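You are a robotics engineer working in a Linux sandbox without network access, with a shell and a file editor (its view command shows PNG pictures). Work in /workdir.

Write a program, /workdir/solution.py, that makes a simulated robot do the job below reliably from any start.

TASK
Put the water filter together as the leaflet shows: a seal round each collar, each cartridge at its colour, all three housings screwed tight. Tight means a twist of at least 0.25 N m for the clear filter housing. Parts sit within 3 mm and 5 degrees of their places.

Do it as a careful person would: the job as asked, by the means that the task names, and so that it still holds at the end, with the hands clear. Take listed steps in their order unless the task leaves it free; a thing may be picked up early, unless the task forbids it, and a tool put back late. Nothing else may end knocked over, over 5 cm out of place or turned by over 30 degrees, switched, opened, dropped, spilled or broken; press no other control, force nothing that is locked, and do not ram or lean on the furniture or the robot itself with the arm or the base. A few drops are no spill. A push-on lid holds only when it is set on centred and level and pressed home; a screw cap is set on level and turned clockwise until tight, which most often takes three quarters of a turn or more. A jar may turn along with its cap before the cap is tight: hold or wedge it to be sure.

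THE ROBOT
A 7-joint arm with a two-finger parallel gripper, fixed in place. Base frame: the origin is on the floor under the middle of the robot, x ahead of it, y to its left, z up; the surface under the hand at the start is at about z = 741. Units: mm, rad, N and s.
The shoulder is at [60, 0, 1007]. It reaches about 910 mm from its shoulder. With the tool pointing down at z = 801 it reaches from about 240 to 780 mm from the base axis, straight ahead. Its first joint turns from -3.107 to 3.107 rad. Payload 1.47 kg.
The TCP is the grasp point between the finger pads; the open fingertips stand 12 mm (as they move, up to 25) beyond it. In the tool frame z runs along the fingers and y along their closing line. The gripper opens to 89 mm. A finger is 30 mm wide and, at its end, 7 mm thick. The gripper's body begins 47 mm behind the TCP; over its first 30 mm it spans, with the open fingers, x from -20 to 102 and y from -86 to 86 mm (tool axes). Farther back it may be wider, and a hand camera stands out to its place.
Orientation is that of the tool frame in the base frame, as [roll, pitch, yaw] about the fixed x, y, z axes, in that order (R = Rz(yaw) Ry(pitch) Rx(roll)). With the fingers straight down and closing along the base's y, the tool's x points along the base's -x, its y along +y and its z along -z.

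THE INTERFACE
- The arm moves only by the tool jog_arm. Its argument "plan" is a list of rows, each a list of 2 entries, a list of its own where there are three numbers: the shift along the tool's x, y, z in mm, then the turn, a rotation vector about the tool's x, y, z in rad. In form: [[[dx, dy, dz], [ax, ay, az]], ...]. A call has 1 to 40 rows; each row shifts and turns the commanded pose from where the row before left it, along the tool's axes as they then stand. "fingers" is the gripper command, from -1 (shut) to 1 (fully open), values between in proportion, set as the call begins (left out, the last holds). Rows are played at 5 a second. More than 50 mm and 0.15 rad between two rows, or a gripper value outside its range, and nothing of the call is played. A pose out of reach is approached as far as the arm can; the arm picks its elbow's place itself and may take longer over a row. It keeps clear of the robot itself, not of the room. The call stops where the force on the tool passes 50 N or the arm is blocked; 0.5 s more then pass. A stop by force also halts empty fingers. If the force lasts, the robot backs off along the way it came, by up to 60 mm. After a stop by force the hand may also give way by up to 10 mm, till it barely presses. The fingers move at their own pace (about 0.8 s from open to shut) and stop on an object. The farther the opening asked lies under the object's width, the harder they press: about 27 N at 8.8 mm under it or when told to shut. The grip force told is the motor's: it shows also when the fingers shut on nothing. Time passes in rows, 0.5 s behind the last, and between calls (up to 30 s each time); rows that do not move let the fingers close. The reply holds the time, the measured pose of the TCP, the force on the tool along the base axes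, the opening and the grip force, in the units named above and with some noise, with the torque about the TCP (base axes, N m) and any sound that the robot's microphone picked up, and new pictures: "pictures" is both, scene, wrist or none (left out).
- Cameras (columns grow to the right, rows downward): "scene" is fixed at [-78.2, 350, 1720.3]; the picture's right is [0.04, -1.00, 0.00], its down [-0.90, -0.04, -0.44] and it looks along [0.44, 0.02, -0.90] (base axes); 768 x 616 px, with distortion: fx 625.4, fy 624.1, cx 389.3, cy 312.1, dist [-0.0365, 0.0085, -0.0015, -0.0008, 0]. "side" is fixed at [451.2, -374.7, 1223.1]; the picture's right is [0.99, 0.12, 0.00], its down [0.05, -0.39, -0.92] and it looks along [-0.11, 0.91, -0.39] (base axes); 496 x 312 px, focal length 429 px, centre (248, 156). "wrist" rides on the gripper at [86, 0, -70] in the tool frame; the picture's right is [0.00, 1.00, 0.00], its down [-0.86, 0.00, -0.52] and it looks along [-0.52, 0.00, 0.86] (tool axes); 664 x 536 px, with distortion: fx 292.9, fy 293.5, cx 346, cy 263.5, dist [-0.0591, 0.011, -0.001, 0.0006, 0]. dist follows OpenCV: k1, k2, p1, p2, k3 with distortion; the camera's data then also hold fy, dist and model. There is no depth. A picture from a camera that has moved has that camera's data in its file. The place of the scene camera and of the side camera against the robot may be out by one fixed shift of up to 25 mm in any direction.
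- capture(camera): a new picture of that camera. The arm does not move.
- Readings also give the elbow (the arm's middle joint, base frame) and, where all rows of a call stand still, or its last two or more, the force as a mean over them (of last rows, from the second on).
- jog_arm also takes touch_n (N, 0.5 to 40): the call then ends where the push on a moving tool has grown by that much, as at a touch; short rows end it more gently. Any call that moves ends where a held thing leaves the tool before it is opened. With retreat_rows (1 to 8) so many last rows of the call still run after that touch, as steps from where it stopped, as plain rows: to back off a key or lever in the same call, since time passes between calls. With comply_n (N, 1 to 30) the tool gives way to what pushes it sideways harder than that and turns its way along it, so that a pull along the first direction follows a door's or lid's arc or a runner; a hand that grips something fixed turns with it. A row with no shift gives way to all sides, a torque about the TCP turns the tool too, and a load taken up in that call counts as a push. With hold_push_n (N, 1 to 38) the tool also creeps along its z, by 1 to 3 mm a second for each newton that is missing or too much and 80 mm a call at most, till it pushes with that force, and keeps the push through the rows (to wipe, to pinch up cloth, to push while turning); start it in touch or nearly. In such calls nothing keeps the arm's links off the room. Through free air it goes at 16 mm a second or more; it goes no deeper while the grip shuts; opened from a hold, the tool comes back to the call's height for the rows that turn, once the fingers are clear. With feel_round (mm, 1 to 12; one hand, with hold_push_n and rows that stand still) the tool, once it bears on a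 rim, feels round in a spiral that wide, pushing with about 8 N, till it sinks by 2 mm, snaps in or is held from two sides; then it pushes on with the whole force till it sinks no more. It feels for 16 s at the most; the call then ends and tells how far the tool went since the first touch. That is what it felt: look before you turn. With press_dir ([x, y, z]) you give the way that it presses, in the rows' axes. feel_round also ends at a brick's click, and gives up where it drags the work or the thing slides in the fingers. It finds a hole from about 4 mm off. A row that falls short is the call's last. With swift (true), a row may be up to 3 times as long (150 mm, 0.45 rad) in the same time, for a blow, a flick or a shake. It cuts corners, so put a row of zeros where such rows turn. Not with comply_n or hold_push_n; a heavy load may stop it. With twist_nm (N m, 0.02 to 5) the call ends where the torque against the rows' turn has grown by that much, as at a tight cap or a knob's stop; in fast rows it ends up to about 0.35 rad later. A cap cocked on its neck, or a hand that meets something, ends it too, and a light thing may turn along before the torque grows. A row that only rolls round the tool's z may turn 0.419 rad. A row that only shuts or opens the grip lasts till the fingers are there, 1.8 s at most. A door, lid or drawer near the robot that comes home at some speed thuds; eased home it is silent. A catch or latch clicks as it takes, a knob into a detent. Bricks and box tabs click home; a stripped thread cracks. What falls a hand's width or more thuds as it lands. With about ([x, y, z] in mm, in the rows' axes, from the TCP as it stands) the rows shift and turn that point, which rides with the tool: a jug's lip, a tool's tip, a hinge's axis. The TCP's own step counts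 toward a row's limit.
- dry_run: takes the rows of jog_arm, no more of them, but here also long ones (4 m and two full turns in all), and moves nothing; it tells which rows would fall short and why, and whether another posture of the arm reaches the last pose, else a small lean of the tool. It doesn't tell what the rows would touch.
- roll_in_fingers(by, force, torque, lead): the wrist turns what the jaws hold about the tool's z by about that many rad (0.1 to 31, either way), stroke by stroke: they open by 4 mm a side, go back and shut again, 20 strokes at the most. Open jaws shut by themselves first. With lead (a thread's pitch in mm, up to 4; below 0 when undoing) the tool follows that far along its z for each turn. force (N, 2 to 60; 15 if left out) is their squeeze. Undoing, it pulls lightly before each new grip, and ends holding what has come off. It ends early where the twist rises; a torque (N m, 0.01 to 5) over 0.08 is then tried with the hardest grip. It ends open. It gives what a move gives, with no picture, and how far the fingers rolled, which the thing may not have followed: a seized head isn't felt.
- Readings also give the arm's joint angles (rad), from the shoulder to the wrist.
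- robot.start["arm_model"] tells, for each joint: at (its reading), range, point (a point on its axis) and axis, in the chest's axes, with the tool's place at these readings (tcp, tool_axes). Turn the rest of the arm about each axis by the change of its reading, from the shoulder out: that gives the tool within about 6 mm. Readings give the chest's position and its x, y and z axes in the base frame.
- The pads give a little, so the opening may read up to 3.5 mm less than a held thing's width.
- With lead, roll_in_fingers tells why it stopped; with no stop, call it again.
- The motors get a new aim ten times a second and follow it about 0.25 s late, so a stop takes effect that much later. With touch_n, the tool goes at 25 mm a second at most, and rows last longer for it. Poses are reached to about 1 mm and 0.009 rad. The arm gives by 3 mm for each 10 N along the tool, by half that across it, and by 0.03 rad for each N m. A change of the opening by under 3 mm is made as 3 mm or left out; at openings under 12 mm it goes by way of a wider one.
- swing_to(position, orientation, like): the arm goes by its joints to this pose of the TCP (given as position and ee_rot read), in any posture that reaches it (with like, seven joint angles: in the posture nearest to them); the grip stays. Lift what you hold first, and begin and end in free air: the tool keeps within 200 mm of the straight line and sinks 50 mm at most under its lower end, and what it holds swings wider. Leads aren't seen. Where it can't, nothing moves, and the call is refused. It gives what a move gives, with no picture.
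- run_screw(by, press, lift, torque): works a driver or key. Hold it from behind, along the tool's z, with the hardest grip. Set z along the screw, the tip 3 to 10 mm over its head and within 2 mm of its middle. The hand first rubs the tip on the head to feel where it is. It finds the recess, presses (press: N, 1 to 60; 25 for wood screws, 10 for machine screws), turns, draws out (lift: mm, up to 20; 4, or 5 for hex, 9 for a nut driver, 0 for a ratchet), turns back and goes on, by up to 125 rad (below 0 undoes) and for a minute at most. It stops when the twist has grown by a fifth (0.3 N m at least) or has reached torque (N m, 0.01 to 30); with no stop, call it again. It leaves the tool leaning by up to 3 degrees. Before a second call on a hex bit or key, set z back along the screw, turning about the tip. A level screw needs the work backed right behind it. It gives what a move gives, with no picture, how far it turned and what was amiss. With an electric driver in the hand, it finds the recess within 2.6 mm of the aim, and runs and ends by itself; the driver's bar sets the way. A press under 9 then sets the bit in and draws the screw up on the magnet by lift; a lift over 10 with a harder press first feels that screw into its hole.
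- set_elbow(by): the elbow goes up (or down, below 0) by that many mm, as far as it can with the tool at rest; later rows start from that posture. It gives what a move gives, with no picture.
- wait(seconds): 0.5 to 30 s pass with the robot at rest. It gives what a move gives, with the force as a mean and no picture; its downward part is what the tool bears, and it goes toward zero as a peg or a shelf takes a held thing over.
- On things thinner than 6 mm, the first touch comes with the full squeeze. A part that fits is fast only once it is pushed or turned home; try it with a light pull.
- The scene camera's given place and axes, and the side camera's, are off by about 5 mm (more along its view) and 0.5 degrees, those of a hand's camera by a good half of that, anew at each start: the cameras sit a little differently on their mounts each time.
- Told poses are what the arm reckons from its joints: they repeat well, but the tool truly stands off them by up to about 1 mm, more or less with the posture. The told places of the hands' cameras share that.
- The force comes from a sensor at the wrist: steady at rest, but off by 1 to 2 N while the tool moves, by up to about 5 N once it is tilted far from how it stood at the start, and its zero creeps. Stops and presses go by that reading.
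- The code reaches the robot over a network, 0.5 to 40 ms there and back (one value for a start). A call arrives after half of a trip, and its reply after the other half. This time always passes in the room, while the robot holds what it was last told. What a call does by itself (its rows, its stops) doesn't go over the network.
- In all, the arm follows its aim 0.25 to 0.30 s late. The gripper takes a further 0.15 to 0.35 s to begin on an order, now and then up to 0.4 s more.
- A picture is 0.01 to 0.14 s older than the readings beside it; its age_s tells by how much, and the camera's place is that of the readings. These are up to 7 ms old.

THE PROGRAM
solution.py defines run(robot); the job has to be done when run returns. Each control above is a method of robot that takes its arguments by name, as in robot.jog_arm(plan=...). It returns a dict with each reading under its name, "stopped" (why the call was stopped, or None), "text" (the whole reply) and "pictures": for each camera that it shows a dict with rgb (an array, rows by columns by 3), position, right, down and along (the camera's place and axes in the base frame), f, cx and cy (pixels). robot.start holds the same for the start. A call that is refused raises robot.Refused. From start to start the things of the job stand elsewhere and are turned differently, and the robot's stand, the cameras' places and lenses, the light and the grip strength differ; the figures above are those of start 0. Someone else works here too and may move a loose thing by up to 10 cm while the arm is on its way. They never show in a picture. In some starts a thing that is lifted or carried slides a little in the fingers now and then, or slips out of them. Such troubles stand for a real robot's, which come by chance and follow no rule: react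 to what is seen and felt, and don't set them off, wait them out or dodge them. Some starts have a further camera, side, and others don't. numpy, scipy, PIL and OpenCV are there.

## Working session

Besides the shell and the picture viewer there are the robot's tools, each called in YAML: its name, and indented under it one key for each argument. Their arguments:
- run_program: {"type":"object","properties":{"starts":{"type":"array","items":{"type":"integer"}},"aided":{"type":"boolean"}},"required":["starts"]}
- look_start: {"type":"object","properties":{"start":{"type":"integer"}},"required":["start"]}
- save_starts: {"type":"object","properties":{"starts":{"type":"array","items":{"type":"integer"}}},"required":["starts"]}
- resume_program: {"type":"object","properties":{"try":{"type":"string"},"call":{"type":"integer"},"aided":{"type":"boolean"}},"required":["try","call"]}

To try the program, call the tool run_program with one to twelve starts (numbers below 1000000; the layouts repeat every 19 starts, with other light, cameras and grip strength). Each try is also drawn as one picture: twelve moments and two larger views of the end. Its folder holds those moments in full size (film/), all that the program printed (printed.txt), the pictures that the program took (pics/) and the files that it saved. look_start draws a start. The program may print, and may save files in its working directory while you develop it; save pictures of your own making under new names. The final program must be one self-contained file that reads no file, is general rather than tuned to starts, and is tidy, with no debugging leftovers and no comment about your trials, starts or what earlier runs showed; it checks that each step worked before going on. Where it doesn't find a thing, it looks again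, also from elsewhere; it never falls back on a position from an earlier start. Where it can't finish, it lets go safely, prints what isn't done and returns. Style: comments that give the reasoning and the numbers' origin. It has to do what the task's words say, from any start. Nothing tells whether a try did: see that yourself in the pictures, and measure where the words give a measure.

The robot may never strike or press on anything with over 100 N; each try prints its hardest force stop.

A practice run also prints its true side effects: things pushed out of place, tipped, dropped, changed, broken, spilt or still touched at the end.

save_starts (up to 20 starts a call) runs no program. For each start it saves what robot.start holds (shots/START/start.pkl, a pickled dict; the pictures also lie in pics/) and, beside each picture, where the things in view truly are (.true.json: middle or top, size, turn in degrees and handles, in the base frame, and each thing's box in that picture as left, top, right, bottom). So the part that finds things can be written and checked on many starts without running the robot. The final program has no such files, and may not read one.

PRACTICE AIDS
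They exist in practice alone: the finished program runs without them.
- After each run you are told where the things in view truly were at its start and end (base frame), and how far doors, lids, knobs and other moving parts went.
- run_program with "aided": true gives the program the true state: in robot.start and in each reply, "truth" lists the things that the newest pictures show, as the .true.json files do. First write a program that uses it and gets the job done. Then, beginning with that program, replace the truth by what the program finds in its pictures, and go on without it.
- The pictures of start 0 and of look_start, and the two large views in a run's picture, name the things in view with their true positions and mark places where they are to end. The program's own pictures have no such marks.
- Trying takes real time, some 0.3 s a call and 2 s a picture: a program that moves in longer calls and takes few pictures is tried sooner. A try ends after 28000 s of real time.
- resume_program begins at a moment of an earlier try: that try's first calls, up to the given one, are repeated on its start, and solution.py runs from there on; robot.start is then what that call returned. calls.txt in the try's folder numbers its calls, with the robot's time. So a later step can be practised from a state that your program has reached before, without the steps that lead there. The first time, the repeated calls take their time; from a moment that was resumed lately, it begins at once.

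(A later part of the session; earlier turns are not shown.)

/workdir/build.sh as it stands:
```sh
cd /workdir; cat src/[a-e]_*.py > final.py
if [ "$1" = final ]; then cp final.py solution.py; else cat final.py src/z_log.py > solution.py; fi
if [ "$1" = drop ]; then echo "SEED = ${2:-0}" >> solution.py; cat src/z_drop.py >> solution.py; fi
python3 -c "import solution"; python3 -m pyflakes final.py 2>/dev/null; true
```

```bash
cd /workdir; cp -r src src_exp12; rm -rf src; cp -r src_bak11 src; bash build.sh final; grep -c -E "overlay|pickle|truth" solution.py; wc -l solution.py; sed -n 1,420p solution.py
```

```text
0
2022 solution.py
"""Put the water filter together: three seals, then three cartridges, then three housings.

The hand camera finds everything. The three spigots of the filter base serve as its
calibration target, which also gives the height of the table. Each part is looked for afresh
before it is taken, and each collar is looked at again after a part has gone onto it.

Units are mm, rad, N and N m. Positions are in the robot's base frame unless said otherwise.
"""
from collections import Counter
from contextlib import suppress
from dataclasses import dataclass, replace
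from itertools import product

import cv2
import numpy as np
from scipy.optimize import least_squares
from scipy.spatial import ConvexHull
from scipy.spatial.transform import Rotation

# ---------------------------------------------------------------------------------------------
# The kit, as measured. Heights count from the table.
# ---------------------------------------------------------------------------------------------
TABLE_GUESS = 741.0         # from the robot's description; only starts the search for the base
DECK = 38.0                 # top of the filter base, on which seals and cartridges sit
DECK_ENDS = (-134.3, 164.3)  # inlet end and tap end, from the middle collar
DECK_HALF_WIDTH = 52.2
COLLAR_PITCH = 85.0
COLLAR_RADIUS = 23.5
COLLAR_TOP = 53.0
SPIGOT_TOP = 60.0
TAP_TOP, SPOUT_MOUTH = 126.0, 70.0
COLOURS = ('white', 'black', 'orange')  # from inlet to tap, as leaflet and labels have it

SEAL_RADIUS = 27.0          # to the middle of its cord
SEAL_CORD = 4.0
REST_TOP = 12.0             # the wooden bar on which the seals come
STANDING_HEIGHTS = (0.0, REST_TOP, DECK, COLLAR_TOP)    # on which a part that slipped may come to stand

CARTRIDGE_LENGTH, CARTRIDGE_RADIUS = 110.0, 19.4
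BORE_RADIUS = 8.1           # the hole through a cartridge

HOUSING_LENGTH, HOUSING_RADIUS = 139.0, 29.0
CAP_HEIGHT = 16.0           # the blue hexagon on top of a housing
CAP_FLATS = 34.8
CAP_RADIUS = CAP_FLATS / np.sqrt(3)
THREAD_START = 50.0         # height of a housing's mouth when it is set on the collar
THREAD_END = DECK + SEAL_CORD  # and when it has been screwed down onto its seal

LEAFLET_WIDTH, LEAFLET_DEPTH, LEAFLET_TOP = 420.0, 193.0, 265.0
LEAFLET_LEAN = np.radians(30)

UP = np.array([0.0, 0.0, 1.0])


class Trouble(Exception):
    """A step did not go as planned; the caller looks again and tries anew."""


# ---------------------------------------------------------------------------------------------
# Geometry. All helpers take single values as well as arrays of them.
# ---------------------------------------------------------------------------------------------
def norm(v):
    return np.linalg.norm(v, axis=-1)


def unit(v):
    return v / np.maximum(norm(v), 1e-9)[..., None]


def dot(a, b):
    return np.sum(a * b, axis=-1)


def level(v):
    return v * np.array([1.0, 1.0, 0.0])


def heading(angle):
    return np.stack([np.cos(angle), np.sin(angle), np.zeros_like(angle, dtype=float)], axis=-1)


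def bearing(v):
    return np.arctan2(v[..., 1], v[..., 0])


def wrap(angle, period=2 * np.pi):
    return (angle + period / 2) % period - period / 2


def turns(count):
    """So many angles, evenly spread round the circle."""
    return np.arange(count) * 2 * np.pi / count


def rotation(axis, angle=1.0):
    return Rotation.from_rotvec(axis * np.asarray(angle)[..., None]).as_matrix()


def rotvec(R):
    return Rotation.from_matrix(R).as_rotvec()


def shortest_turn(a, b):
    """The least rotation that takes direction a to direction b."""
    axis = np.cross(a, b)
    return rotation(unit(axis), np.arctan2(norm(axis), dot(a, b)))


def pointing_down(angle):
    """Tool axes with the fingers straight down and the camera's side (x) at this bearing."""
    x = heading(angle)
    return np.stack([x, np.cross(-UP, x), np.broadcast_to(-UP, x.shape)], axis=-1)


def across_axis(axis):
    """Two directions square to an axis and to each other; the first of them is level."""
    first = np.cross(UP, axis)
    first = unit(np.where(norm(first)[..., None] < 1e-6, [1.0, 0.0, 0.0], first))
    return first, np.cross(axis, first)


def combinations(*choices):
    """Every combination of the choices, as one array for each of them."""
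    return np.array(list(product(*choices)), dtype=float).T


def outside_by(*excess):
    """Signed distance to a convex body, from how far a point lies beyond each of its faces."""
    excess = np.stack(excess, axis=-1)
    return norm(np.maximum(excess, 0)) + np.minimum(excess.max(axis=-1), 0)


# ---------------------------------------------------------------------------------------------
# The things on the table. Each tells its distance from given points, for the planner.
# ---------------------------------------------------------------------------------------------
def name_of(kind):
    return f'{kind} cartridge' if kind in COLOURS else kind


@dataclass(eq=False)
class Part:
    kind: str               # 'seal', 'housing', the colour of a cartridge, or the base's 'deck'
    centre: np.ndarray
    axis: np.ndarray        # towards the end that is to be on top
    corner: float = 0.0     # how it is turned about that axis; for a housing, where a corner points
    score: float = 1.0      # how well the pictures bore it out

    @property
    def name(self):
        return name_of(self.kind)

    @property
    def radius(self):
        return {'seal': SEAL_RADIUS + SEAL_CORD / 2, 'housing': HOUSING_RADIUS}.get(self.kind, CARTRIDGE_RADIUS)

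    @property
    def length(self):
        return {'seal': SEAL_CORD, 'housing': HOUSING_LENGTH}.get(self.kind, CARTRIDGE_LENGTH)

    @property
    def top(self):
        return self.centre + self.axis * self.length / 2

    @property
    def foot(self):
        return self.centre - self.axis * self.length / 2

    @property
    def lying(self):
        return abs(self.axis[2]) < 0.5

    @property
    def tilt(self):
        return np.arccos(min(1.0, abs(self.axis[2])))

    def moved(self, p, R):
        """The part, given in a frame at p with axes R, in the frame above."""
        corner = R @ ([np.cos(self.corner), np.sin(self.corner)] @ np.array(across_axis(self.axis)))
        return replace(self, centre=p + R @ self.centre, axis=R @ self.axis,
                       corner=bearing(across_axis(R @ self.axis) @ corner))

    def seen_from(self, p, R):
        return self.moved(-R.T @ p, R.T)

    def surface(self):
        a, b = across_axis(self.axis)
        angle, height = combinations(turns(10), np.linspace(-0.5, 0.5, 5) * self.length)[..., None]
        return self.centre + height * self.axis + self.radius * (np.cos(angle) * a + np.sin(angle) * b)

    def distance(self, points):
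        offset = points - self.centre
        along = offset @ self.axis
        return outside_by(abs(along) - self.length / 2,
                          norm(offset - along[..., None] * self.axis) - self.radius)


@dataclass(eq=False)
class Base:
    centre: np.ndarray      # on the table, under the middle collar
    angle: float            # bearing from the inlet to the tap

    @property
    def axes(self):
        return rotation(UP, self.angle)

    def collar(self, index, height=0.0):
        return self.centre + heading(self.angle) * (index - 1) * COLLAR_PITCH + UP * height

    def nearest_collar(self, point):
        """Its index, and the level way from its axis to the point."""
        index = int(np.clip(round((point - self.centre) @ heading(self.angle) / COLLAR_PITCH) + 1, 0, 2))
        return index, level(point - self.collar(index))

    def seated(self, index, kind):
        """A part as it is to sit on a collar."""
        part = Part(kind, self.collar(index, THREAD_END if kind == 'housing' else DECK), UP)
        return replace(part, centre=part.top)

    def distance(self, points):
        x, y, z = np.moveaxis((points - self.centre) @ self.axes, -1, 0)
        deck = outside_by(DECK_ENDS[0] - x, x - DECK_ENDS[1], abs(y) - DECK_HALF_WIDTH, z - DECK)
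        # The tap rises 146 mm along and 28 mm across, and arcs out to 198 mm.
        post = outside_by(abs(x - 146) - 11, abs(y - 28) - 12, z - TAP_TOP)
        spout = outside_by(abs(x - 170) - 35, abs(y - 28) - 12, z - TAP_TOP, SPOUT_MOUTH - z)
        off_axis = np.hypot(np.minimum(abs(x), abs(abs(x) - COLLAR_PITCH)), y)
        collars = outside_by(off_axis - COLLAR_RADIUS, z - COLLAR_TOP)
        spigots = outside_by(off_axis - BORE_RADIUS, z - SPIGOT_TOP)
        return np.min([deck, post, spout, collars, spigots], axis=0)


@dataclass(eq=False)
class Leaflet:
    foot: np.ndarray        # middle of its front edge on the table
    angle: float            # bearing in which it leans back

    def distance(self, points):
        x, y, z = np.moveaxis((points - self.foot) @ rotation(UP, self.angle), -1, 0)
        return outside_by(z * np.sin(LEAFLET_LEAN) - x * np.cos(LEAFLET_LEAN), x - LEAFLET_DEPTH,
                          abs(y) - LEAFLET_WIDTH / 2, z - LEAFLET_TOP) - 4    # it is found to about 4 mm


@dataclass(eq=False)
class Table:
    z: float
    known: list             # points known to be on it, as things were seen resting there

    def overhang(self, points):
        """How far points may be beyond its edge. It is convex, so what lies between known points is on it."""
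        sides = ConvexHull(np.array(self.known)[:, :2]).equations
        return (points[:, :2] @ sides[:, :2].T + sides[:, 2]).max(axis=1)

    def distance(self, points):
        return points[..., 2] - self.z


# ---------------------------------------------------------------------------------------------
# The arm
# ---------------------------------------------------------------------------------------------
FULL_OPENING = 89.0
STILL = [[0, 0, 0], [0, 0, 0]]


def finger_reach(opening):
    """How far the fingertips stand beyond the TCP; they swing forward as they close."""
    return np.interp(opening, [24, 38, 50, 58, 66, 75, 89], [25.5, 24, 22.6, 21.3, 19.8, 17.4, 12])


def hand_points(opening):
    """Points on fingers, gripper body and camera, in the tool frame."""
    points = []
    # A finger is 30 mm wide; it is 7 mm thick at its end and swells towards the knuckle.
    for (back, thick), x, side in product([(0, 7), (12, 9), (24, 13), (36, 20), (48, 32), (60, 41), (72, 41)],
                                          [-15, 0, 15], [-1, 1]):
        points += [[x, side * (opening / 2 + y), finger_reach(opening) - back] for y in (0, thick)]
    points += product([-20, 0, 20], [-40, -20, 0, 20, 40], [-47])
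    points += product([-38, 0, 38], [-55, -28, 0, 28, 55], [-77, -110])
    camera = [(102, -58), (84, -69), (66, -80), (116, -80), (80, -104), (58, -110)]
    points += [[x, y, z] for (x, z), y in product(camera, [-22, 0, 22])]
    return np.array(points, dtype=float)


class Kinematics:
    """The arm's model from robot.start, worked for many postures at once."""

    LEVER = 300.0           # mm that weigh as much as one radian

    def __init__(self, start):
        model = start['arm_model']
        chest, axes = np.array(start['chest position']), np.array(start['chest axes'])
        self.at = np.array(model['at'])
        self.low, self.high = np.array(model['range']).T
        self.points = np.array(model['point']) @ axes + chest
        self.axes = unit(np.array(model['axis']) @ axes)
        self.tcp = np.array(model['tcp']) @ axes + chest
        self.tool = (np.array(model['tool_axes']) @ axes).T
        self.shoulder = self.points[0]

    def forward(self, q):
        """TCP, tool axes, and a point and the axis of each joint."""
        steps = rotation((self.axes * (q - self.at)[..., None]).reshape(-1, 3)).reshape(-1, 7, 3, 3)
        R, shift = np.tile(np.eye(3), (len(q), 1, 1)), np.zeros((len(q), 3))
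        points, axes = np.empty((2, len(q), 7, 3))
        for j in range(7):
            points[:, j], axes[:, j] = R @ self.points[j] + shift, R @ self.axes[j]
            R = R @ steps[:, j]
            shift = points[:, j] - R @ self.points[j]
        return R @ self.tcp + shift, R @ self.tool, points, axes

    def step(self, q, p, R, elbow_up=False):
        """One damped least-squares step towards the poses, and the error before it in mm."""
        tcp, tool, points, axes = self.forward(q)
        error = np.hstack([(p - tcp) / self.LEVER, rotvec(R @ tool.transpose(0, 2, 1))])
        effect = np.concatenate([np.cross(axes, tcp[:, None] - points) / self.LEVER, axes], axis=2)
        if elbow_up:
            effect[:, 2] = 0
        normal = effect.transpose(0, 2, 1) @ effect + 3e-4 * np.eye(6)
        change = (effect @ np.linalg.solve(normal, error[..., None]))[..., 0]
        return q + change / np.maximum(1, abs(change).max(axis=1) / 0.5)[:, None], norm(error) * self.LEVER

    def solve(self, p, R):
        """Postures with the elbow up for these poses, and how awkward each is (inf: no good)."""
        q = np.tile([0.0, 0.3, 0.0, 1.7, 0.0, 1.1, 0.0], (len(p), 1))
        q[:, 0] = bearing(p - 150 * R[:, :, 2] - self.shoulder)
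        tool = self.forward(q)[1]
        tool = shortest_turn(tool[:, :, 2], R[:, :, 2]) @ tool
        q[:, 6] = np.arctan2(dot(R[:, :, 0], tool[:, :, 1]), dot(R[:, :, 0], tool[:, :, 0]))
        for _ in range(16):
            q, error = self.step(q, p, R, elbow_up=True)
        q[:, 6] = wrap(q[:, 6])
        slack = self.slack(q)
        return q, np.where((error < 1) & (slack.min(axis=1) > 0), np.exp(-slack / 0.25).sum(axis=1), np.inf)

    def slack(self, q):
        """Room (rad) to the joints' ends, to the mast that stands behind the arm, and to the three
        postures in which the arm locks up: elbow straight, wrist straight, and wrist over the shoulder."""
        ends = np.minimum(q - self.low, self.high - q).min(axis=1)
        wrist = norm(level(self.forward(q)[2][:, 5] - self.shoulder))
        return np.column_stack([ends - 0.2, 1.8 - abs(q[:, 0]),
                                q[:, 3] - 0.55, q[:, 5] - 0.35, (wrist - 190) / self.LEVER])

    def follow(self, q, poses):
        """The postures along a path as jog_arm takes it, by the least joint motion; None if it can't."""
        low, high = np.minimum(self.low + 0.06, q - 0.03), np.maximum(self.high - 0.06, q + 0.03)
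        q, postures = q[None], []
        for p, R in poses:
            before = q
            for _ in range(3):
                q, error = self.step(q, p, R)
            if error[0] > 1 or abs(q - before).max() > 0.4 or np.any((q < low) | (q > high)):
                return None
            postures.append(q[0])
        return np.array(postures)


def part_way(start, end, share):
    return start[0] + (end[0] - start[0]) * share, rotation(rotvec(end[1] @ start[1].T), share) @ start[1]


def line(start, end, step=40.0, turn=0.12):
    """Poses at even steps from one pose (left out) to another."""
    count = np.ceil(max(1, norm(end[0] - start[0]) / step, norm(rotvec(end[1] @ start[1].T)) / turn))
    return [part_way(start, end, share) for share in np.arange(1, count + 1) / count]


def way_in(p, R, back):
    """The stations by which the tool comes to these poses along its fingers, from so far back."""
    return [(p - short * R[:, :, 2], R) for short in np.linspace(back, 0, 4)]


class Arm:
    """Moves the tool by poses in the base frame and keeps it, and what it holds, off known things."""

    def __init__(self, robot, table):
        self.robot = robot
        self.table = table
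        self.kinematics = Kinematics(robot.start)
        self.held = None        # the Part in the fingers, in the tool frame
        self.least_width = 0.0  # the opening under which that part must be gone
        self.lost = None        # a part that left the fingers, where it did so
        self.read(robot.start)
        self.aim = self.pose    # the commanded pose, from which the rows of jog_arm count

    def read(self, reply):
        self.reply = reply
        self.p = np.array(reply['position'], dtype=float)
        self.R = Rotation.from_euler('xyz', reply['ee_rot']).as_matrix()
        self.q = np.array(reply['joint angles'])
        self.opening = reply['grip_width']

    @property
    def pose(self):
        return self.p, self.R

    def outward(self, point):
        return unit(level(point - self.kinematics.shoulder))

    def jog(self, rows, **options):
        self.read(self.robot.jog_arm(plan=rows, **options))
        return self.reply['stopped']

    def check_hold(self):
        if self.held and self.opening < self.least_width:
            self.lost, self.held, self.aim = self.held.moved(*self.pose), None, self.pose
            raise Trouble(f'the {self.lost.name} left the fingers')

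    def settle(self):
        """Let the tool come to rest: when a brisk move returns, it may still have 2 mm to go."""
        self.read(self.robot.wait(seconds=0.5))
        self.check_hold()

    def play(self, poses, **options):
        """Go through the poses. Returns whether something stopped the arm."""
        for first in range(0, len(poses), 40):
            rows = []
            for p, R in poses[first:first + 40]:
                back = self.aim[1].T
                rows.append([(back @ (p - self.aim[0])).tolist(), rotvec(back @ R).tolist()])
                self.aim = (p, R)
            stopped = self.jog(rows, **options)
            # Poses are reached to about 1 mm and 0.01 rad; far more means that a row fell short.
```

```bash
cd /workdir; sed -n 1,480p src/e_job.py
```

```text
# ---------------------------------------------------------------------------------------------
# The job
# ---------------------------------------------------------------------------------------------
TIGHT = 0.42    # N m at the wrist: the 0.25 asked for, and a margin for the sensor and for friction
# The TCP over a housing's mouth when the fingers have its hexagon, their tips just off its shoulder.
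CAP_GRIP = HOUSING_LENGTH - CAP_HEIGHT + finger_reach(CAP_FLATS) + 1
CAP_OPENING = 54.0  # clears the hexagon's corners (39.5 mm) by 7 mm a side


class Job:
    def __init__(self, robot):
        self.robot = robot
        self.table = Table(TABLE_GUESS, [])
        self.arm = Arm(robot, self.table)
        self.mount = np.zeros(6)
        self.white = np.ones(3)
        self.base = self.leaflet = self.clutter = None
        self.doubted = None     # the base's pose, if this step has already stopped once to check it
        self.views = []         # the last two pictures of the table
        self.loose = []         # parts seen lying about
        self.fitted = {}        # (collar, kind): the part seen there
        self.tight = set()      # collars whose housing was felt to be tight
        self.tried = []         # where the parts were that the hand has gone for
        self.bad_grasps = []    # poses that did not work, so that the next try is another
        self.vain_searches = 0  # how many searches of the whole table in a row found nothing

    def things(self, *without):
        known = [self.table, self.base, self.leaflet, self.clutter, *self.loose, *self.fitted.values()]
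        return [thing for thing in known if thing is not None and thing not in without]

    # Looking ----------------------------------------------------------------------------------
    def picture(self):
        self.arm.settle()       # a picture is up to 0.14 s older than the pose that is told with it
        picture = self.robot.capture(camera='wrist')['pictures']['wrist']
        return View(picture, self.mount, self.white, self.base, holding=self.arm.held is not None)

    def view_of(self, target, distance, aside=0.0, spin=0.0, floor=200.0):
        """Picture a point from about straight above, or from `aside` rad to the left of that.

        With no spin, the picture's top is away from the robot. The TCP stays `floor` over the table.
        """
        arm = self.arm
        if arm.opening < FULL_OPENING - 3:
            arm.set_opening(FULL_OPENING)
        out = arm.outward(target)
        lean, turn, farther = combinations(np.radians(np.arange(-50, 41, 10)), np.radians([0, -25, 25, -50, 50]),
                                           [0, 50, 100, 160])
        # The middle of the picture's free part lies 15 degrees off the tool's z, seen from the
        # camera's place in the tool frame.
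        sight = np.array([-np.sin(np.radians(15)), 0, np.cos(np.radians(15))])
        R = (rotation(np.cross(out, UP), lean) @ rotation(out, -aside)
             @ pointing_down(bearing(out) + spin + turn) @ shortest_turn(sight, UP))
        p = target - R @ np.array([85.0, 0.0, -70.0]) - (distance + farther)[:, None] * (R @ sight)
        cost = 2 * lean ** 2 + 2 * abs(turn) + farther / 100
        cost[p[:, 2] < self.table.z + floor] = np.inf
        if arm.go_best([(p, R)], cost, FULL_OPENING, self.things()) is None:
            raise Trouble('the camera cannot be brought to where it should look')
        return self.picture()

    def stereo(self, target, distance=400.0, floor=200.0):
        """Two pictures of a place, 25 degrees apart, the nearer one first."""
        side = np.sign(np.cross(self.arm.outward(target), self.arm.p - target)[2]) or 1
        return [self.view_of(target, distance, aside, floor=floor) for aside in (0.22 * side, -0.22 * side)]

    def rise(self):
        """Take the hand up to where nothing on the table reaches, and put the elbow up."""
        arm = self.arm
        out = arm.outward(arm.p)
        radius, turn = combinations([400, 460, 520], turns(12))
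        p = level(arm.kinematics.shoulder) + radius[:, None] * out + UP * (self.table.z + LEAFLET_TOP + 110)
        R = pointing_down(bearing(out) + turn)
        arm.go_best([(p, R)], 0.3 * abs(wrap(turn)) + radius / 200, arm.opening, self.things())
        arm.raise_elbow()

    def find_base(self):
        """Find the filter base and the leaflet, and calibrate the camera."""
        self.rise()
        self.base, self.mount = None, np.zeros(6)
        # The scene camera is set up to watch the work, so the search begins where it points.
        scene = self.robot.start['pictures']['scene']
        p, along = np.array(scene['position']), np.array(scene['along'])
        first = p + along * (TABLE_GUESS - p[2]) / along[2]
        shoulder = level(self.arm.kinematics.shoulder) + UP * TABLE_GUESS
        for turn, radius in product([0, 0.5, -0.5, 1.0, -1.0, 1.5, -1.5], [600, 450]):
            target = shoulder + radius * heading(bearing(first - shoulder) + turn)
            try:
                views = self.stereo(target, 460, floor=LEAFLET_TOP + 70)
                base, _ = calibrate(views, spot_base(views, target), self.mount, 9)
                break
            except Trouble as trouble:
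                print(f'Looking elsewhere: {trouble}.')
        else:
            raise Trouble('the filter base was not found')
        self.base, self.table.z, self.white = base, base.centre[2], white_of(views, base)
        for turn in (0, 1.2, -1.2):
            behind = base.centre + 130 * heading(bearing(self.arm.outward(base.centre)) + turn) + 60 * UP
            views += self.stereo(behind, 420, floor=LEAFLET_TOP + 70)
            self.leaflet = spot_leaflet(views, self.table.z)
            if self.leaflet:
                break
        # Turning the camera about the vertical tells an error of its mount from one of the base's place.
        for spin, distance, aside in [(1.5, 300, 0.0), (0.7, 200, 0.3), (-0.7, 200, -0.3),
                                      (-1.5, 300, 0.0), (-2.5, 220, 0.0)]:
            views.append(self.view_of(base.collar(1, SPIGOT_TOP), distance, aside, spin, floor=165))
        self.base, self.mount = calibrate(views, base, self.mount, 14)
        # Pictures from above tell the height only to about 3 mm; a touch on the deck tells it to 1 mm.
        self.straddle(1, self.base.angle + np.pi / 2, 66)
        table_z = self.arm.p[2] - finger_reach(self.arm.opening) - DECK
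        self.arm.move(self.arm.aim[0] + 50 * UP, step=10)
        if abs(table_z - self.base.centre[2]) > 7:
            raise Trouble('the deck is not felt where it is seen')
        self.base, self.mount = calibrate(views, self.base, self.mount, 3, table_z)
        self.table.z, self.clutter = self.base.centre[2], Clutter(self.base.centre)
        self.table.known = [self.base.centre + self.base.axes @ [x, y, 0]
                            for x, y in product(DECK_ENDS, [-DECK_HALF_WIDTH, DECK_HALF_WIDTH])]
        if self.leaflet:
            self.table.known += [self.leaflet.foot + LEAFLET_WIDTH / 2 * heading(self.leaflet.angle + side)
                                 for side in (-np.pi / 2, np.pi / 2)]

    def straddle(self, collar, angle, opening, shift=0.0, without=None):
        """Set the fingertips down on the deck to either side of a collar, shifted so far along their line.

        That line has about the bearing given, as the tap may be in the way. Returns its direction.
        """
        arm = self.arm
        turn, flip = combinations([0, 0.25, -0.25, 0.5, -0.5, 0.8, -0.8], turns(2))
        across, R = heading(angle + turn), pointing_down(angle + turn + flip + np.pi / 2)
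        p = self.base.collar(collar, DECK + finger_reach(opening)) + shift * across
        way = arm.go_best(way_in(p + 6 * UP, R, 44), 10 * abs(turn), opening, self.things(without))
        if way is None:
            raise Trouble('the collar is out of reach')
        arm.set_opening(opening)
        arm.trim(np.zeros(3), p[way] + 28 * UP)
        if not (arm.feel(arm.aim[0] - 22 * UP, step=2) or arm.feel(arm.aim[0] - 14 * UP, force=2, step=1)):
            raise Trouble('the fingers did not meet the deck')
        return across[way]

    def follow_base(self, views):
        """Take note if the filter base has been moved, with all that is on it. Returns whether it has."""
        moved = spot_moved_base(views, self.base, self.fitted)
        if moved is None:
            return False
        fitted = {place: part.seen_from(self.base.centre, self.base.axes).moved(moved.centre, moved.axes)
                  for place, part in self.fitted.items()}
        # Other things have straight edges too, so a spigot or a fitted part must bear the new place out.
        if not all(base_in_place(view, moved, fitted) for view in views):
            return False
        print('The filter base has been moved.')
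        self.base, self.fitted = moved, fitted
        for view in views:
            view.base = moved
        return True

    def is_fitted(self, part, rough=False):
        collar, offset = self.base.nearest_collar(part.centre)
        in_place = norm(offset) < 20 if rough else norm(offset) < 5 and part.tilt < np.radians(12)
        return in_place and (collar, part.kind) in self.fitted

    def cut_off(self, part):
        """Whether the last pictures show only some of a part. Then it can seem to lean when it does not."""
        return not all(view.shows(part.surface()).all() for view in self.views)

    def look_at(self, place, wanted=None):
        """Bring the loose parts and the map up to date round a place. Returns the parts seen."""
        middle = level(place) + UP * self.table.z
        views = self.views = self.stereo(middle + 40 * UP)
        found = [part for part in spot_parts(views, middle, wanted) if not self.is_fitted(part, self.cut_off(part))]

        def outdated(old):
            return (all(view.shows(old.surface(), 30).all() for view in views) and norm(old.centre - middle) < 220
                    or any(new.kind == old.kind and (new.kind in COLOURS or norm(new.centre - old.centre) < 50)
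                           for new in found))

        self.loose = found + [old for old in self.loose if not outdated(old)]
        self.table.known += [part.centre for part in found if part.score > 0.6]
        self.clutter.update(views, [*self.loose, *self.fitted.values()])
        return found

    def places_to_look(self):
        """Places that between them show the table round the base, the nearer ones first."""
        along, across, _ = self.base.axes.T
        if across @ self.arm.outward(self.base.centre) < 0:
            along, across = -along, -across
        return [self.base.centre + a * along + b * across for a, b in
                [(-270, 80), (-230, -130), (230, -150), (270, 40), (0, -180), (0, 80), (-460, -30), (450, -70)]]

    def survey(self):
        """Look round until all nine parts have been seen, so that the hand can keep off them."""
        for place in self.places_to_look():
            with suppress(Trouble):
                self.look_at(place)
            if len(self.loose) >= 9:
                return

    def find(self, kind, near):
        """A loose part of this kind, just seen.

        One that lies on the base is taken first, then one that slipped, then the nearest to a point.
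        """
        def remoteness(part):
            on_base = self.base.distance(level(part.centre) + UP * self.table.z) < 10
            tries = sum(norm(part.centre - centre) < 10 for centre in self.tried)
            return norm(level(part.centre - near)) + 300 * part.lying + 60 * tries - 2000 * on_base - 900 * (part is lost)

        lost, self.arm.lost = self.arm.lost, None
        known = sorted([lost] * (lost is not None) + self.loose, key=remoteness)
        for place in [part.centre for part in known if part.kind == kind] + self.places_to_look():
            with suppress(Trouble):
                for last in (False, False, True):
                    found = [part for part in self.look_at(place, kind) if part.kind == kind]
                    if not found:
                        break
                    part = min(found, key=remoteness)
                    # From straight above, a seal that stands on edge would be a mere line.
                    on_edge = kind == 'seal' and part.lying and not self.cut_off(part)
                    if last or on_edge or norm(level(part.centre - place)) < 110:
                        self.tried.append(part.centre)
                        self.vain_searches = 0
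                        return part
                    place = part.centre     # it is near the pictures' edge: look straight at it
        self.vain_searches += 1
        raise Trouble(f'no loose {name_of(kind)} is to be seen')

    def inspect(self, collar, kind):
        """Look whether a part is on its collar. Returns it as seen, seated or not, or None."""
        views = self.stereo(self.base.seated(collar, kind).top, 260, floor=170)
        if self.follow_base(views):
            views = self.stereo(self.base.seated(collar, kind).top, 260, floor=170)
        seated = self.base.seated(collar, kind)
        part = spot_on_collar(views, seated)
        # A seal caught on the rim leans by 16 degrees or more, and a cartridge on the rim stands
        # 15 mm high. A housing counts as set on from the collar's top downwards.
        rise = COLLAR_TOP - THREAD_END + 5 if kind == 'housing' else 6
        self.fitted.pop((collar, kind), None)
        if (part and part.tilt < np.radians(8) and part.centre[2] - seated.centre[2] < rise
                and norm(level(part.centre - seated.centre)) < (7 if kind == 'housing' else 3.5)):
            self.fitted[collar, kind] = part
            self.loose = [other for other in self.loose if not self.is_fitted(other)]
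        return part

    # Taking hold ------------------------------------------------------------------------------
    def approach(self, part, p, R, cost, opening, back, lift):
        """Choose one of the grasps (p, R), stop `back` mm short of it, and look at the part once more.

        Returns the part and the grasp as that look corrects them, or None if no grasp can be had.
        """
        arm = self.arm
        for bad_p, bad_R in self.bad_grasps:
            cost = cost + 8 * np.exp(-norm(p - bad_p) / 25 - norm(np.cross(R[:, :, 1], bad_R[:, 1])))
        way = arm.go_best(way_in(p, R, back) + [(p + lift * UP, R)], cost, opening, self.things(part), passed=[part])
        if way is None:
            return None
        view = self.picture()
        seen = fit_resting([view], part, windows=(8, 6, 4, 3))
        if seen.score < 0.45 or norm(seen.centre - part.centre) > 7:
            raise Trouble(f'the {part.name} is not where it was seen')
        # All three pictures tell its place best, the close one alone how a hexagon is turned.
        seen = replace(fit_resting([*self.views, view], seen, windows=(3, 3, 2)), corner=seen.corner)
        turn = shortest_turn(part.axis, seen.axis) if part.lying else np.eye(3)
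        if part.kind == 'housing' and not part.lying:
            turn = rotation(UP, wrap(seen.corner - part.corner, np.pi / 3))
        grasp = seen.centre + turn @ (p[way] - part.centre), turn @ R[way]
        self.bad_grasps.append(grasp)
        arm.set_opening(opening)
        arm.move(grasp[0] - back * grasp[1][:, 2], grasp[1])
        return seen, *grasp

    def lift(self, part, seen, width, tolerance=5.5, rise=25.0):
        self.arm.take(seen, width, tolerance)
        self.bad_grasps.clear()
        self.loose.remove(part)
        self.clutter.clear(seen)
        self.arm.move(self.arm.aim[0] + rise * UP, step=8)

    def grasp(self, part, p, R, cost, opening, width, back, lift):
        """Take a cartridge or housing by one of the grasps and lift it. Returns False if none can be had."""
        chosen = self.approach(part, p, R, cost, opening, back, lift)
        if chosen is None:
            return False
        seen, p, _ = chosen
        if self.arm.feel(p, step=5) and norm(self.arm.p - p) > 6:
            raise Trouble(f'the hand met something on its way to the {part.name}')
        self.arm.trim(np.zeros(3), level(p) + UP * self.arm.p[2])
        self.lift(part, seen, width)
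        return True

    def pick_seal(self, seal):
        """Pinch the seal's cord, one finger inside the ring and one outside: so it stays round."""
        arm, opening = self.arm, 18.0
        # The tool leans with a seal that stands against something, as far as there is room for that.
        shares = [0] if seal.tilt < np.radians(28) else []
        if seal.tilt > np.radians(15):
            shares += [1, 0.85, 0.7, 0.6, 0.5, 0.42, 0.34, 0.26]
        angle, side, share = combinations(turns(48), [-1, 1], shares)
        R = rotation(rotvec(shortest_turn(UP, seal.axis)), share) @ pointing_down(angle)
        x, y, z = np.moveaxis(R, 2, 0)
        spoke = side[:, None] * unit(y - seal.axis * (y @ seal.axis)[:, None])
        # The flat inner finger meets the ring with its edges, 20 mm from the centre, and the outer
        # one at 29 mm. So the TCP belongs at 24.5 mm, and the opening will read about 8.5 mm.
        cord = seal.centre + 24.5 * spoke
        # Where a seal lies aslant, the tips must get under its cord along all their width.
        slope = abs(x @ seal.axis)
        over_deck = np.any([self.base.distance(level(cord + way * spoke) + UP * self.table.z) < 1
                            for way in (-16, 16)], axis=0)
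        floor = self.table.z + DECK * (over_deck & (seal.centre[2] > self.table.z + DECK - 3))
        room = cord[:, 2] - 16 * (abs(x[:, 2]) + abs(y[:, 2])) - (floor + 1)
        depth = np.minimum(15 * slope + 3, room / -z[:, 2])
        cost = 12 * slope - 5 * dot(spoke, z) + 6 * ((1 - share) * seal.tilt) ** 2 + 3 * np.maximum(0, -depth)
        cost[(share > 0) & (depth < 2)] = np.inf
        chosen = self.approach(seal, cord + (depth - finger_reach(opening))[:, None] * z, R, cost, opening, 65, 58)
        if chosen is None:
            tipped = seal.tilt > np.radians(50) and self.tip_over(seal)
            raise Trouble('the seal had to be laid flat first' if tipped else 'the seal is out of reach')
        seen, p, R = chosen
        z = R[:, 2]
        over = p - (np.max((p - seen.surface()) @ z) + finger_reach(opening) + 5) * z
        if arm.feel(over, step=5):
            raise Trouble('the hand met something on its way to the seal')
        arm.trim(np.zeros(3), over)
        # The cord is only 4 mm thick, so feel for what it lies on and pinch just above that.
        if arm.feel(arm.aim[0] + p - over + 4 * z, force=2, step=1):
            arm.move(arm.aim[0] - 0.6 * z)
        if seen.tilt < np.radians(6):       # that is within what the pictures tell
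            seen = replace(seen, axis=UP)
        # It may lie right beside the base, so it goes straight up until it is over the spigots.
        self.lift(seal, seen, 8.5, tolerance=2.8, rise=max(25, self.table.z + SPIGOT_TOP - seen.centre[2]))
        arm.least_width = 2.0   # it may well twist in the pinch and still be held

    def pick_standing(self, part, lift):
        """Take a standing part round the top of its body, with the tool leaning if it is far off."""
        angle, lean = combinations(turns(24), np.radians([0, -12, 12, -24, 24, -36, 36, 45, 53, 60]))
        R = pointing_down(bearing(self.arm.outward(part.centre)) + angle) @ rotation(np.array([0.0, 1.0, 0.0]), lean)
        # Held at its very end, a part swings in the fingers; 24 mm down, the pads' whole length bears.
        p = np.tile(part.top - 24 * part.axis, (len(R), 1))
        return self.grasp(part, p, R, 2 * abs(lean), 2 * part.radius + 22, 2 * part.radius, 75, lift)

    @staticmethod
    def cap_grasps(housing):
        """The six ways to take a standing housing by its hexagon.

        As the opening shows, the grip is narrowest, and so steadiest, across the corners that are seen.
        """
        return np.tile(housing.foot + UP * CAP_GRIP, (6, 1)), pointing_down(housing.corner + np.pi / 2 + turns(6))

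    def lying_grasps(self, part, to_stand):
        """Ways to take a lying part round its body, what speaks against each, and the opening for them.

        If it is to be stood up, the tool leans towards its top, so as still to point downwards then.
        Otherwise it may lean any way, which adds some 40 mm of reach for every 10 degrees.
        """
        leans, shifts = (([25, 18, 32, 40], [22, 10, -2, -18]) if to_stand else
                         ([0, -15, 15, -30, 30, -42, 42], [5, 25, -20, -42]))
        rolls = [0, -8, 8, -16, 16] + ([] if to_stand else [-22, 22, -28, 28, -33, 33, -38, 38])
        lean, shift, roll, flip = combinations(np.radians(leans), shifts, np.radians(rolls), [0, np.pi])
        R = (rotation(part.axis, roll) @ rotation(np.cross(UP, part.axis), lean)
             @ pointing_down(bearing(part.axis) + flip))
        # The fingertips reach half the radius past the axis: enough to hold, and clear of the table.
        width, opening = 2 * part.radius, 2 * part.radius + 16
        p = part.centre + shift[:, None] * part.axis - (finger_reach(width) - part.radius / 2) * R[:, :, 2]
        cost = 2 * abs(lean - lean[0]) + 3 * abs(roll) + abs(shift - shift[0]) / 20
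        if to_stand:
            over_foot = ((p[:, None] + hand_points(width) @ R.transpose(0, 2, 1) - part.foot) @ part.axis).min(axis=1)
            cost += np.where(over_foot > 12, flip, np.inf)  # flipped, the camera will hang under the hand
        else:   # leaning far, the lower finger would meet the table, so the grip may be as shallow as 4 mm
            lowest = (p[:, None] + hand_points(opening) @ R.transpose(0, 2, 1))[..., 2].min(axis=1)
            short = np.maximum(0, (self.table.z + 1 - lowest) / -R[:, 2, 2])
            p -= short[:, None] * R[:, :, 2]
            cost += np.where(short < part.radius / 2 - 4, short, np.inf)
        return p, R, cost, opening

    def pick_lying(self, part, to_stand):
        return self.grasp(part, *self.lying_grasps(part, to_stand), 2 * part.radius, 75, 40)

    def way_out(self, part, forward):
        """How far a lying part has to go in a direction until it can be taken (inf: that way is shut)."""
        things = self.things(part)
        for shift in range(30, 330, 30):
            pushed = replace(part, centre=part.centre + shift * forward)
            front = pushed.centre[None] + part.length / 2 * forward
            if self.table.overhang(pushed.centre[None]) > 0 or any(thing.distance(front) < 2 for thing in things):
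                break
            p, R, cost, opening = self.lying_grasps(pushed, to_stand=False)
            if self.arm.rank(way_in(p, R, 75), cost, opening, things):
                return shift
        return np.inf

    def push_clear(self, part):
        """Push a lying part lengthwise out of a gap too narrow for the open fingers. Returns whether it went."""
        axis = unit(level(part.axis))
        for shift, sign in sorted((self.way_out(part, sign * axis), sign) for sign in (-1, 1)):
            # The shut fingers, 15 mm to their edge, come down 12 mm behind the part and just past its axis.
            tip = part.centre - sign * (part.length / 2 + 27) * axis - 3 * UP
            if np.isfinite(shift) and self.push(part, tip, bearing(axis), sign * (shift + 15) * axis):
                return True
        return False

    def tip_over(self, seal):
        """Push the top of a leaning seal away from its prop, so that it falls flat. Returns whether it could."""
        away = unit(level(seal.axis))
        top = seal.centre + SEAL_RADIUS * across_axis(seal.axis)[1]
        # The shut fingers, 7 mm to their backs, come down 4 mm behind its cord.
        return self.push(seal, top - 13 * away - 7 * UP, bearing(away) + np.pi / 2,
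                         (2 * SEAL_RADIUS * np.cos(seal.tilt) + 20) * away)

    def push(self, part, tip, angle, stroke):
        """Push a part with the shut fingers' tip from a point, their width at a bearing. Returns whether it could."""
        arm, wide = self.arm, heading(angle)
        roll, lean, turn = combinations(np.radians([0, -8, 8, -16, 16]), np.radians([0, -15, 15, -30, 30]), turns(2))
        R = rotation(wide, roll) @ rotation(np.cross(UP, wide), lean) @ pointing_down(angle + turn)
        p = tip - finger_reach(0) * R[:, :, 2]
        stations = way_in(p, R, 60) + [(p + share * stroke, R) for share in np.linspace(0.1, 1, 10)]
        arm.set_opening(0)
        way = arm.go_best(stations, abs(roll) + abs(lean), 0, self.things(part), passed=[part])
        if way is None:
            return False
        if arm.feel(p[way]):
            raise Trouble(f'the hand met something behind the {part.name}')
        arm.feel(p[way] + stroke, force=5)
        arm.move(arm.aim[0] - 12 * unit(stroke))
        arm.back_off(60)
        part.centre = part.centre + stroke
        return True

    # Setting down -----------------------------------------------------------------------------
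    def crowding(self, spots, radius):
        """What speaks against putting something of this radius on these spots of the table (inf: no room)."""
        others = [thing.distance(spots + 25 * UP) for thing in self.things(self.table, self.clutter)]
        room = np.min([self.clutter.room_at(spots), *others], axis=0) - radius
        return np.where(room > 6, 4 * np.exp(-room / 20), np.inf)

    def set_down(self, upright):
        """Stand the held part on a free spot of the table, or lay it there. Returns False if there is none."""
        arm, held = self.arm, self.arm.held
        spots = self.clutter.grid[::8, ::8].reshape(-1, 3)
        outside = self.table.overhang(spots)
        spots, cost = spots[outside < 15], np.exp(outside[outside < 15] / 10)
        # At about 510 mm from the shoulder the tool can lean every way.
        remote = abs(norm(level(spots - arm.kinematics.shoulder)) - 510)
        cost += self.crowding(spots, held.radius) + norm(level(spots - arm.p)) / 200 + (remote / 80) ** 2
        if not upright:     # it is laid down because it could not be stood up from where it lay
            cost += sum(4 * np.exp(-norm(spots - centre) / 70) for centre in self.tried[-3:])
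        best, angle = combinations(np.argsort(cost)[:50], turns(18))
        spots, cost = spots[best.astype(int)], cost[best.astype(int)]
        axis = arm.R @ held.axis
        R = shortest_turn(axis, UP if upright else unit(level(axis))) @ arm.R
        if not upright:     # both fingers equally high, so that neither meets the table as they open
            R = shortest_turn(R[:, 1], unit(level(R[:, 1]))) @ R
        R = rotation(UP, angle) @ R
        p = spots + UP * (held.length / 2 if upright else held.radius) - R @ held.centre
        if not upright:
            # Lying crosswise to the arm, it is easiest to take up again.
            cost += 5 * abs(dot(R @ held.axis, arm.outward(spots)))
            for end in (-0.35, 0.35):
                cost += self.crowding(spots + end * held.length * R @ held.axis, held.radius) / 2
        opening = arm.opening + 18
        away = 20 * UP - 60 * R[:, :, 2]
        way = arm.go_best([(p + 40 * UP, R), (p + 5 * UP, R), (p + away, R)], cost, opening, self.things())
        if way is None:
            return False
        # A part that has slid in the fingers touches early; the slow move then finds the table again.
        arm.feel(p[way] + 12 * UP, step=3)
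        if not arm.feel(p[way] - 20 * UP, force=3, step=1.5):
            raise Trouble(f'the {held.name} did not come to rest on the table')
        self.loose.append(held.moved(p[way], R[way]))
        arm.release(opening)
        arm.move(arm.aim[0] + away[way], step=10)
        return True

    def fetch(self, kind):
        """Get a cartridge into the hand by its top, or a housing by its hexagon.

        One that lies is first stood on the table. Where the arm has no grasp for that, the part is
        first laid in a better place.
        """
        for _ in range(6):
            part = self.find(kind, self.arm.kinematics.shoulder)     # the nearest clears the way to the rest
            if part.lying:
                # A cartridge is the same at both ends, so either may become its top.
                upright = self.pick_lying(part, to_stand=True)
                if not upright and kind in COLOURS:
```

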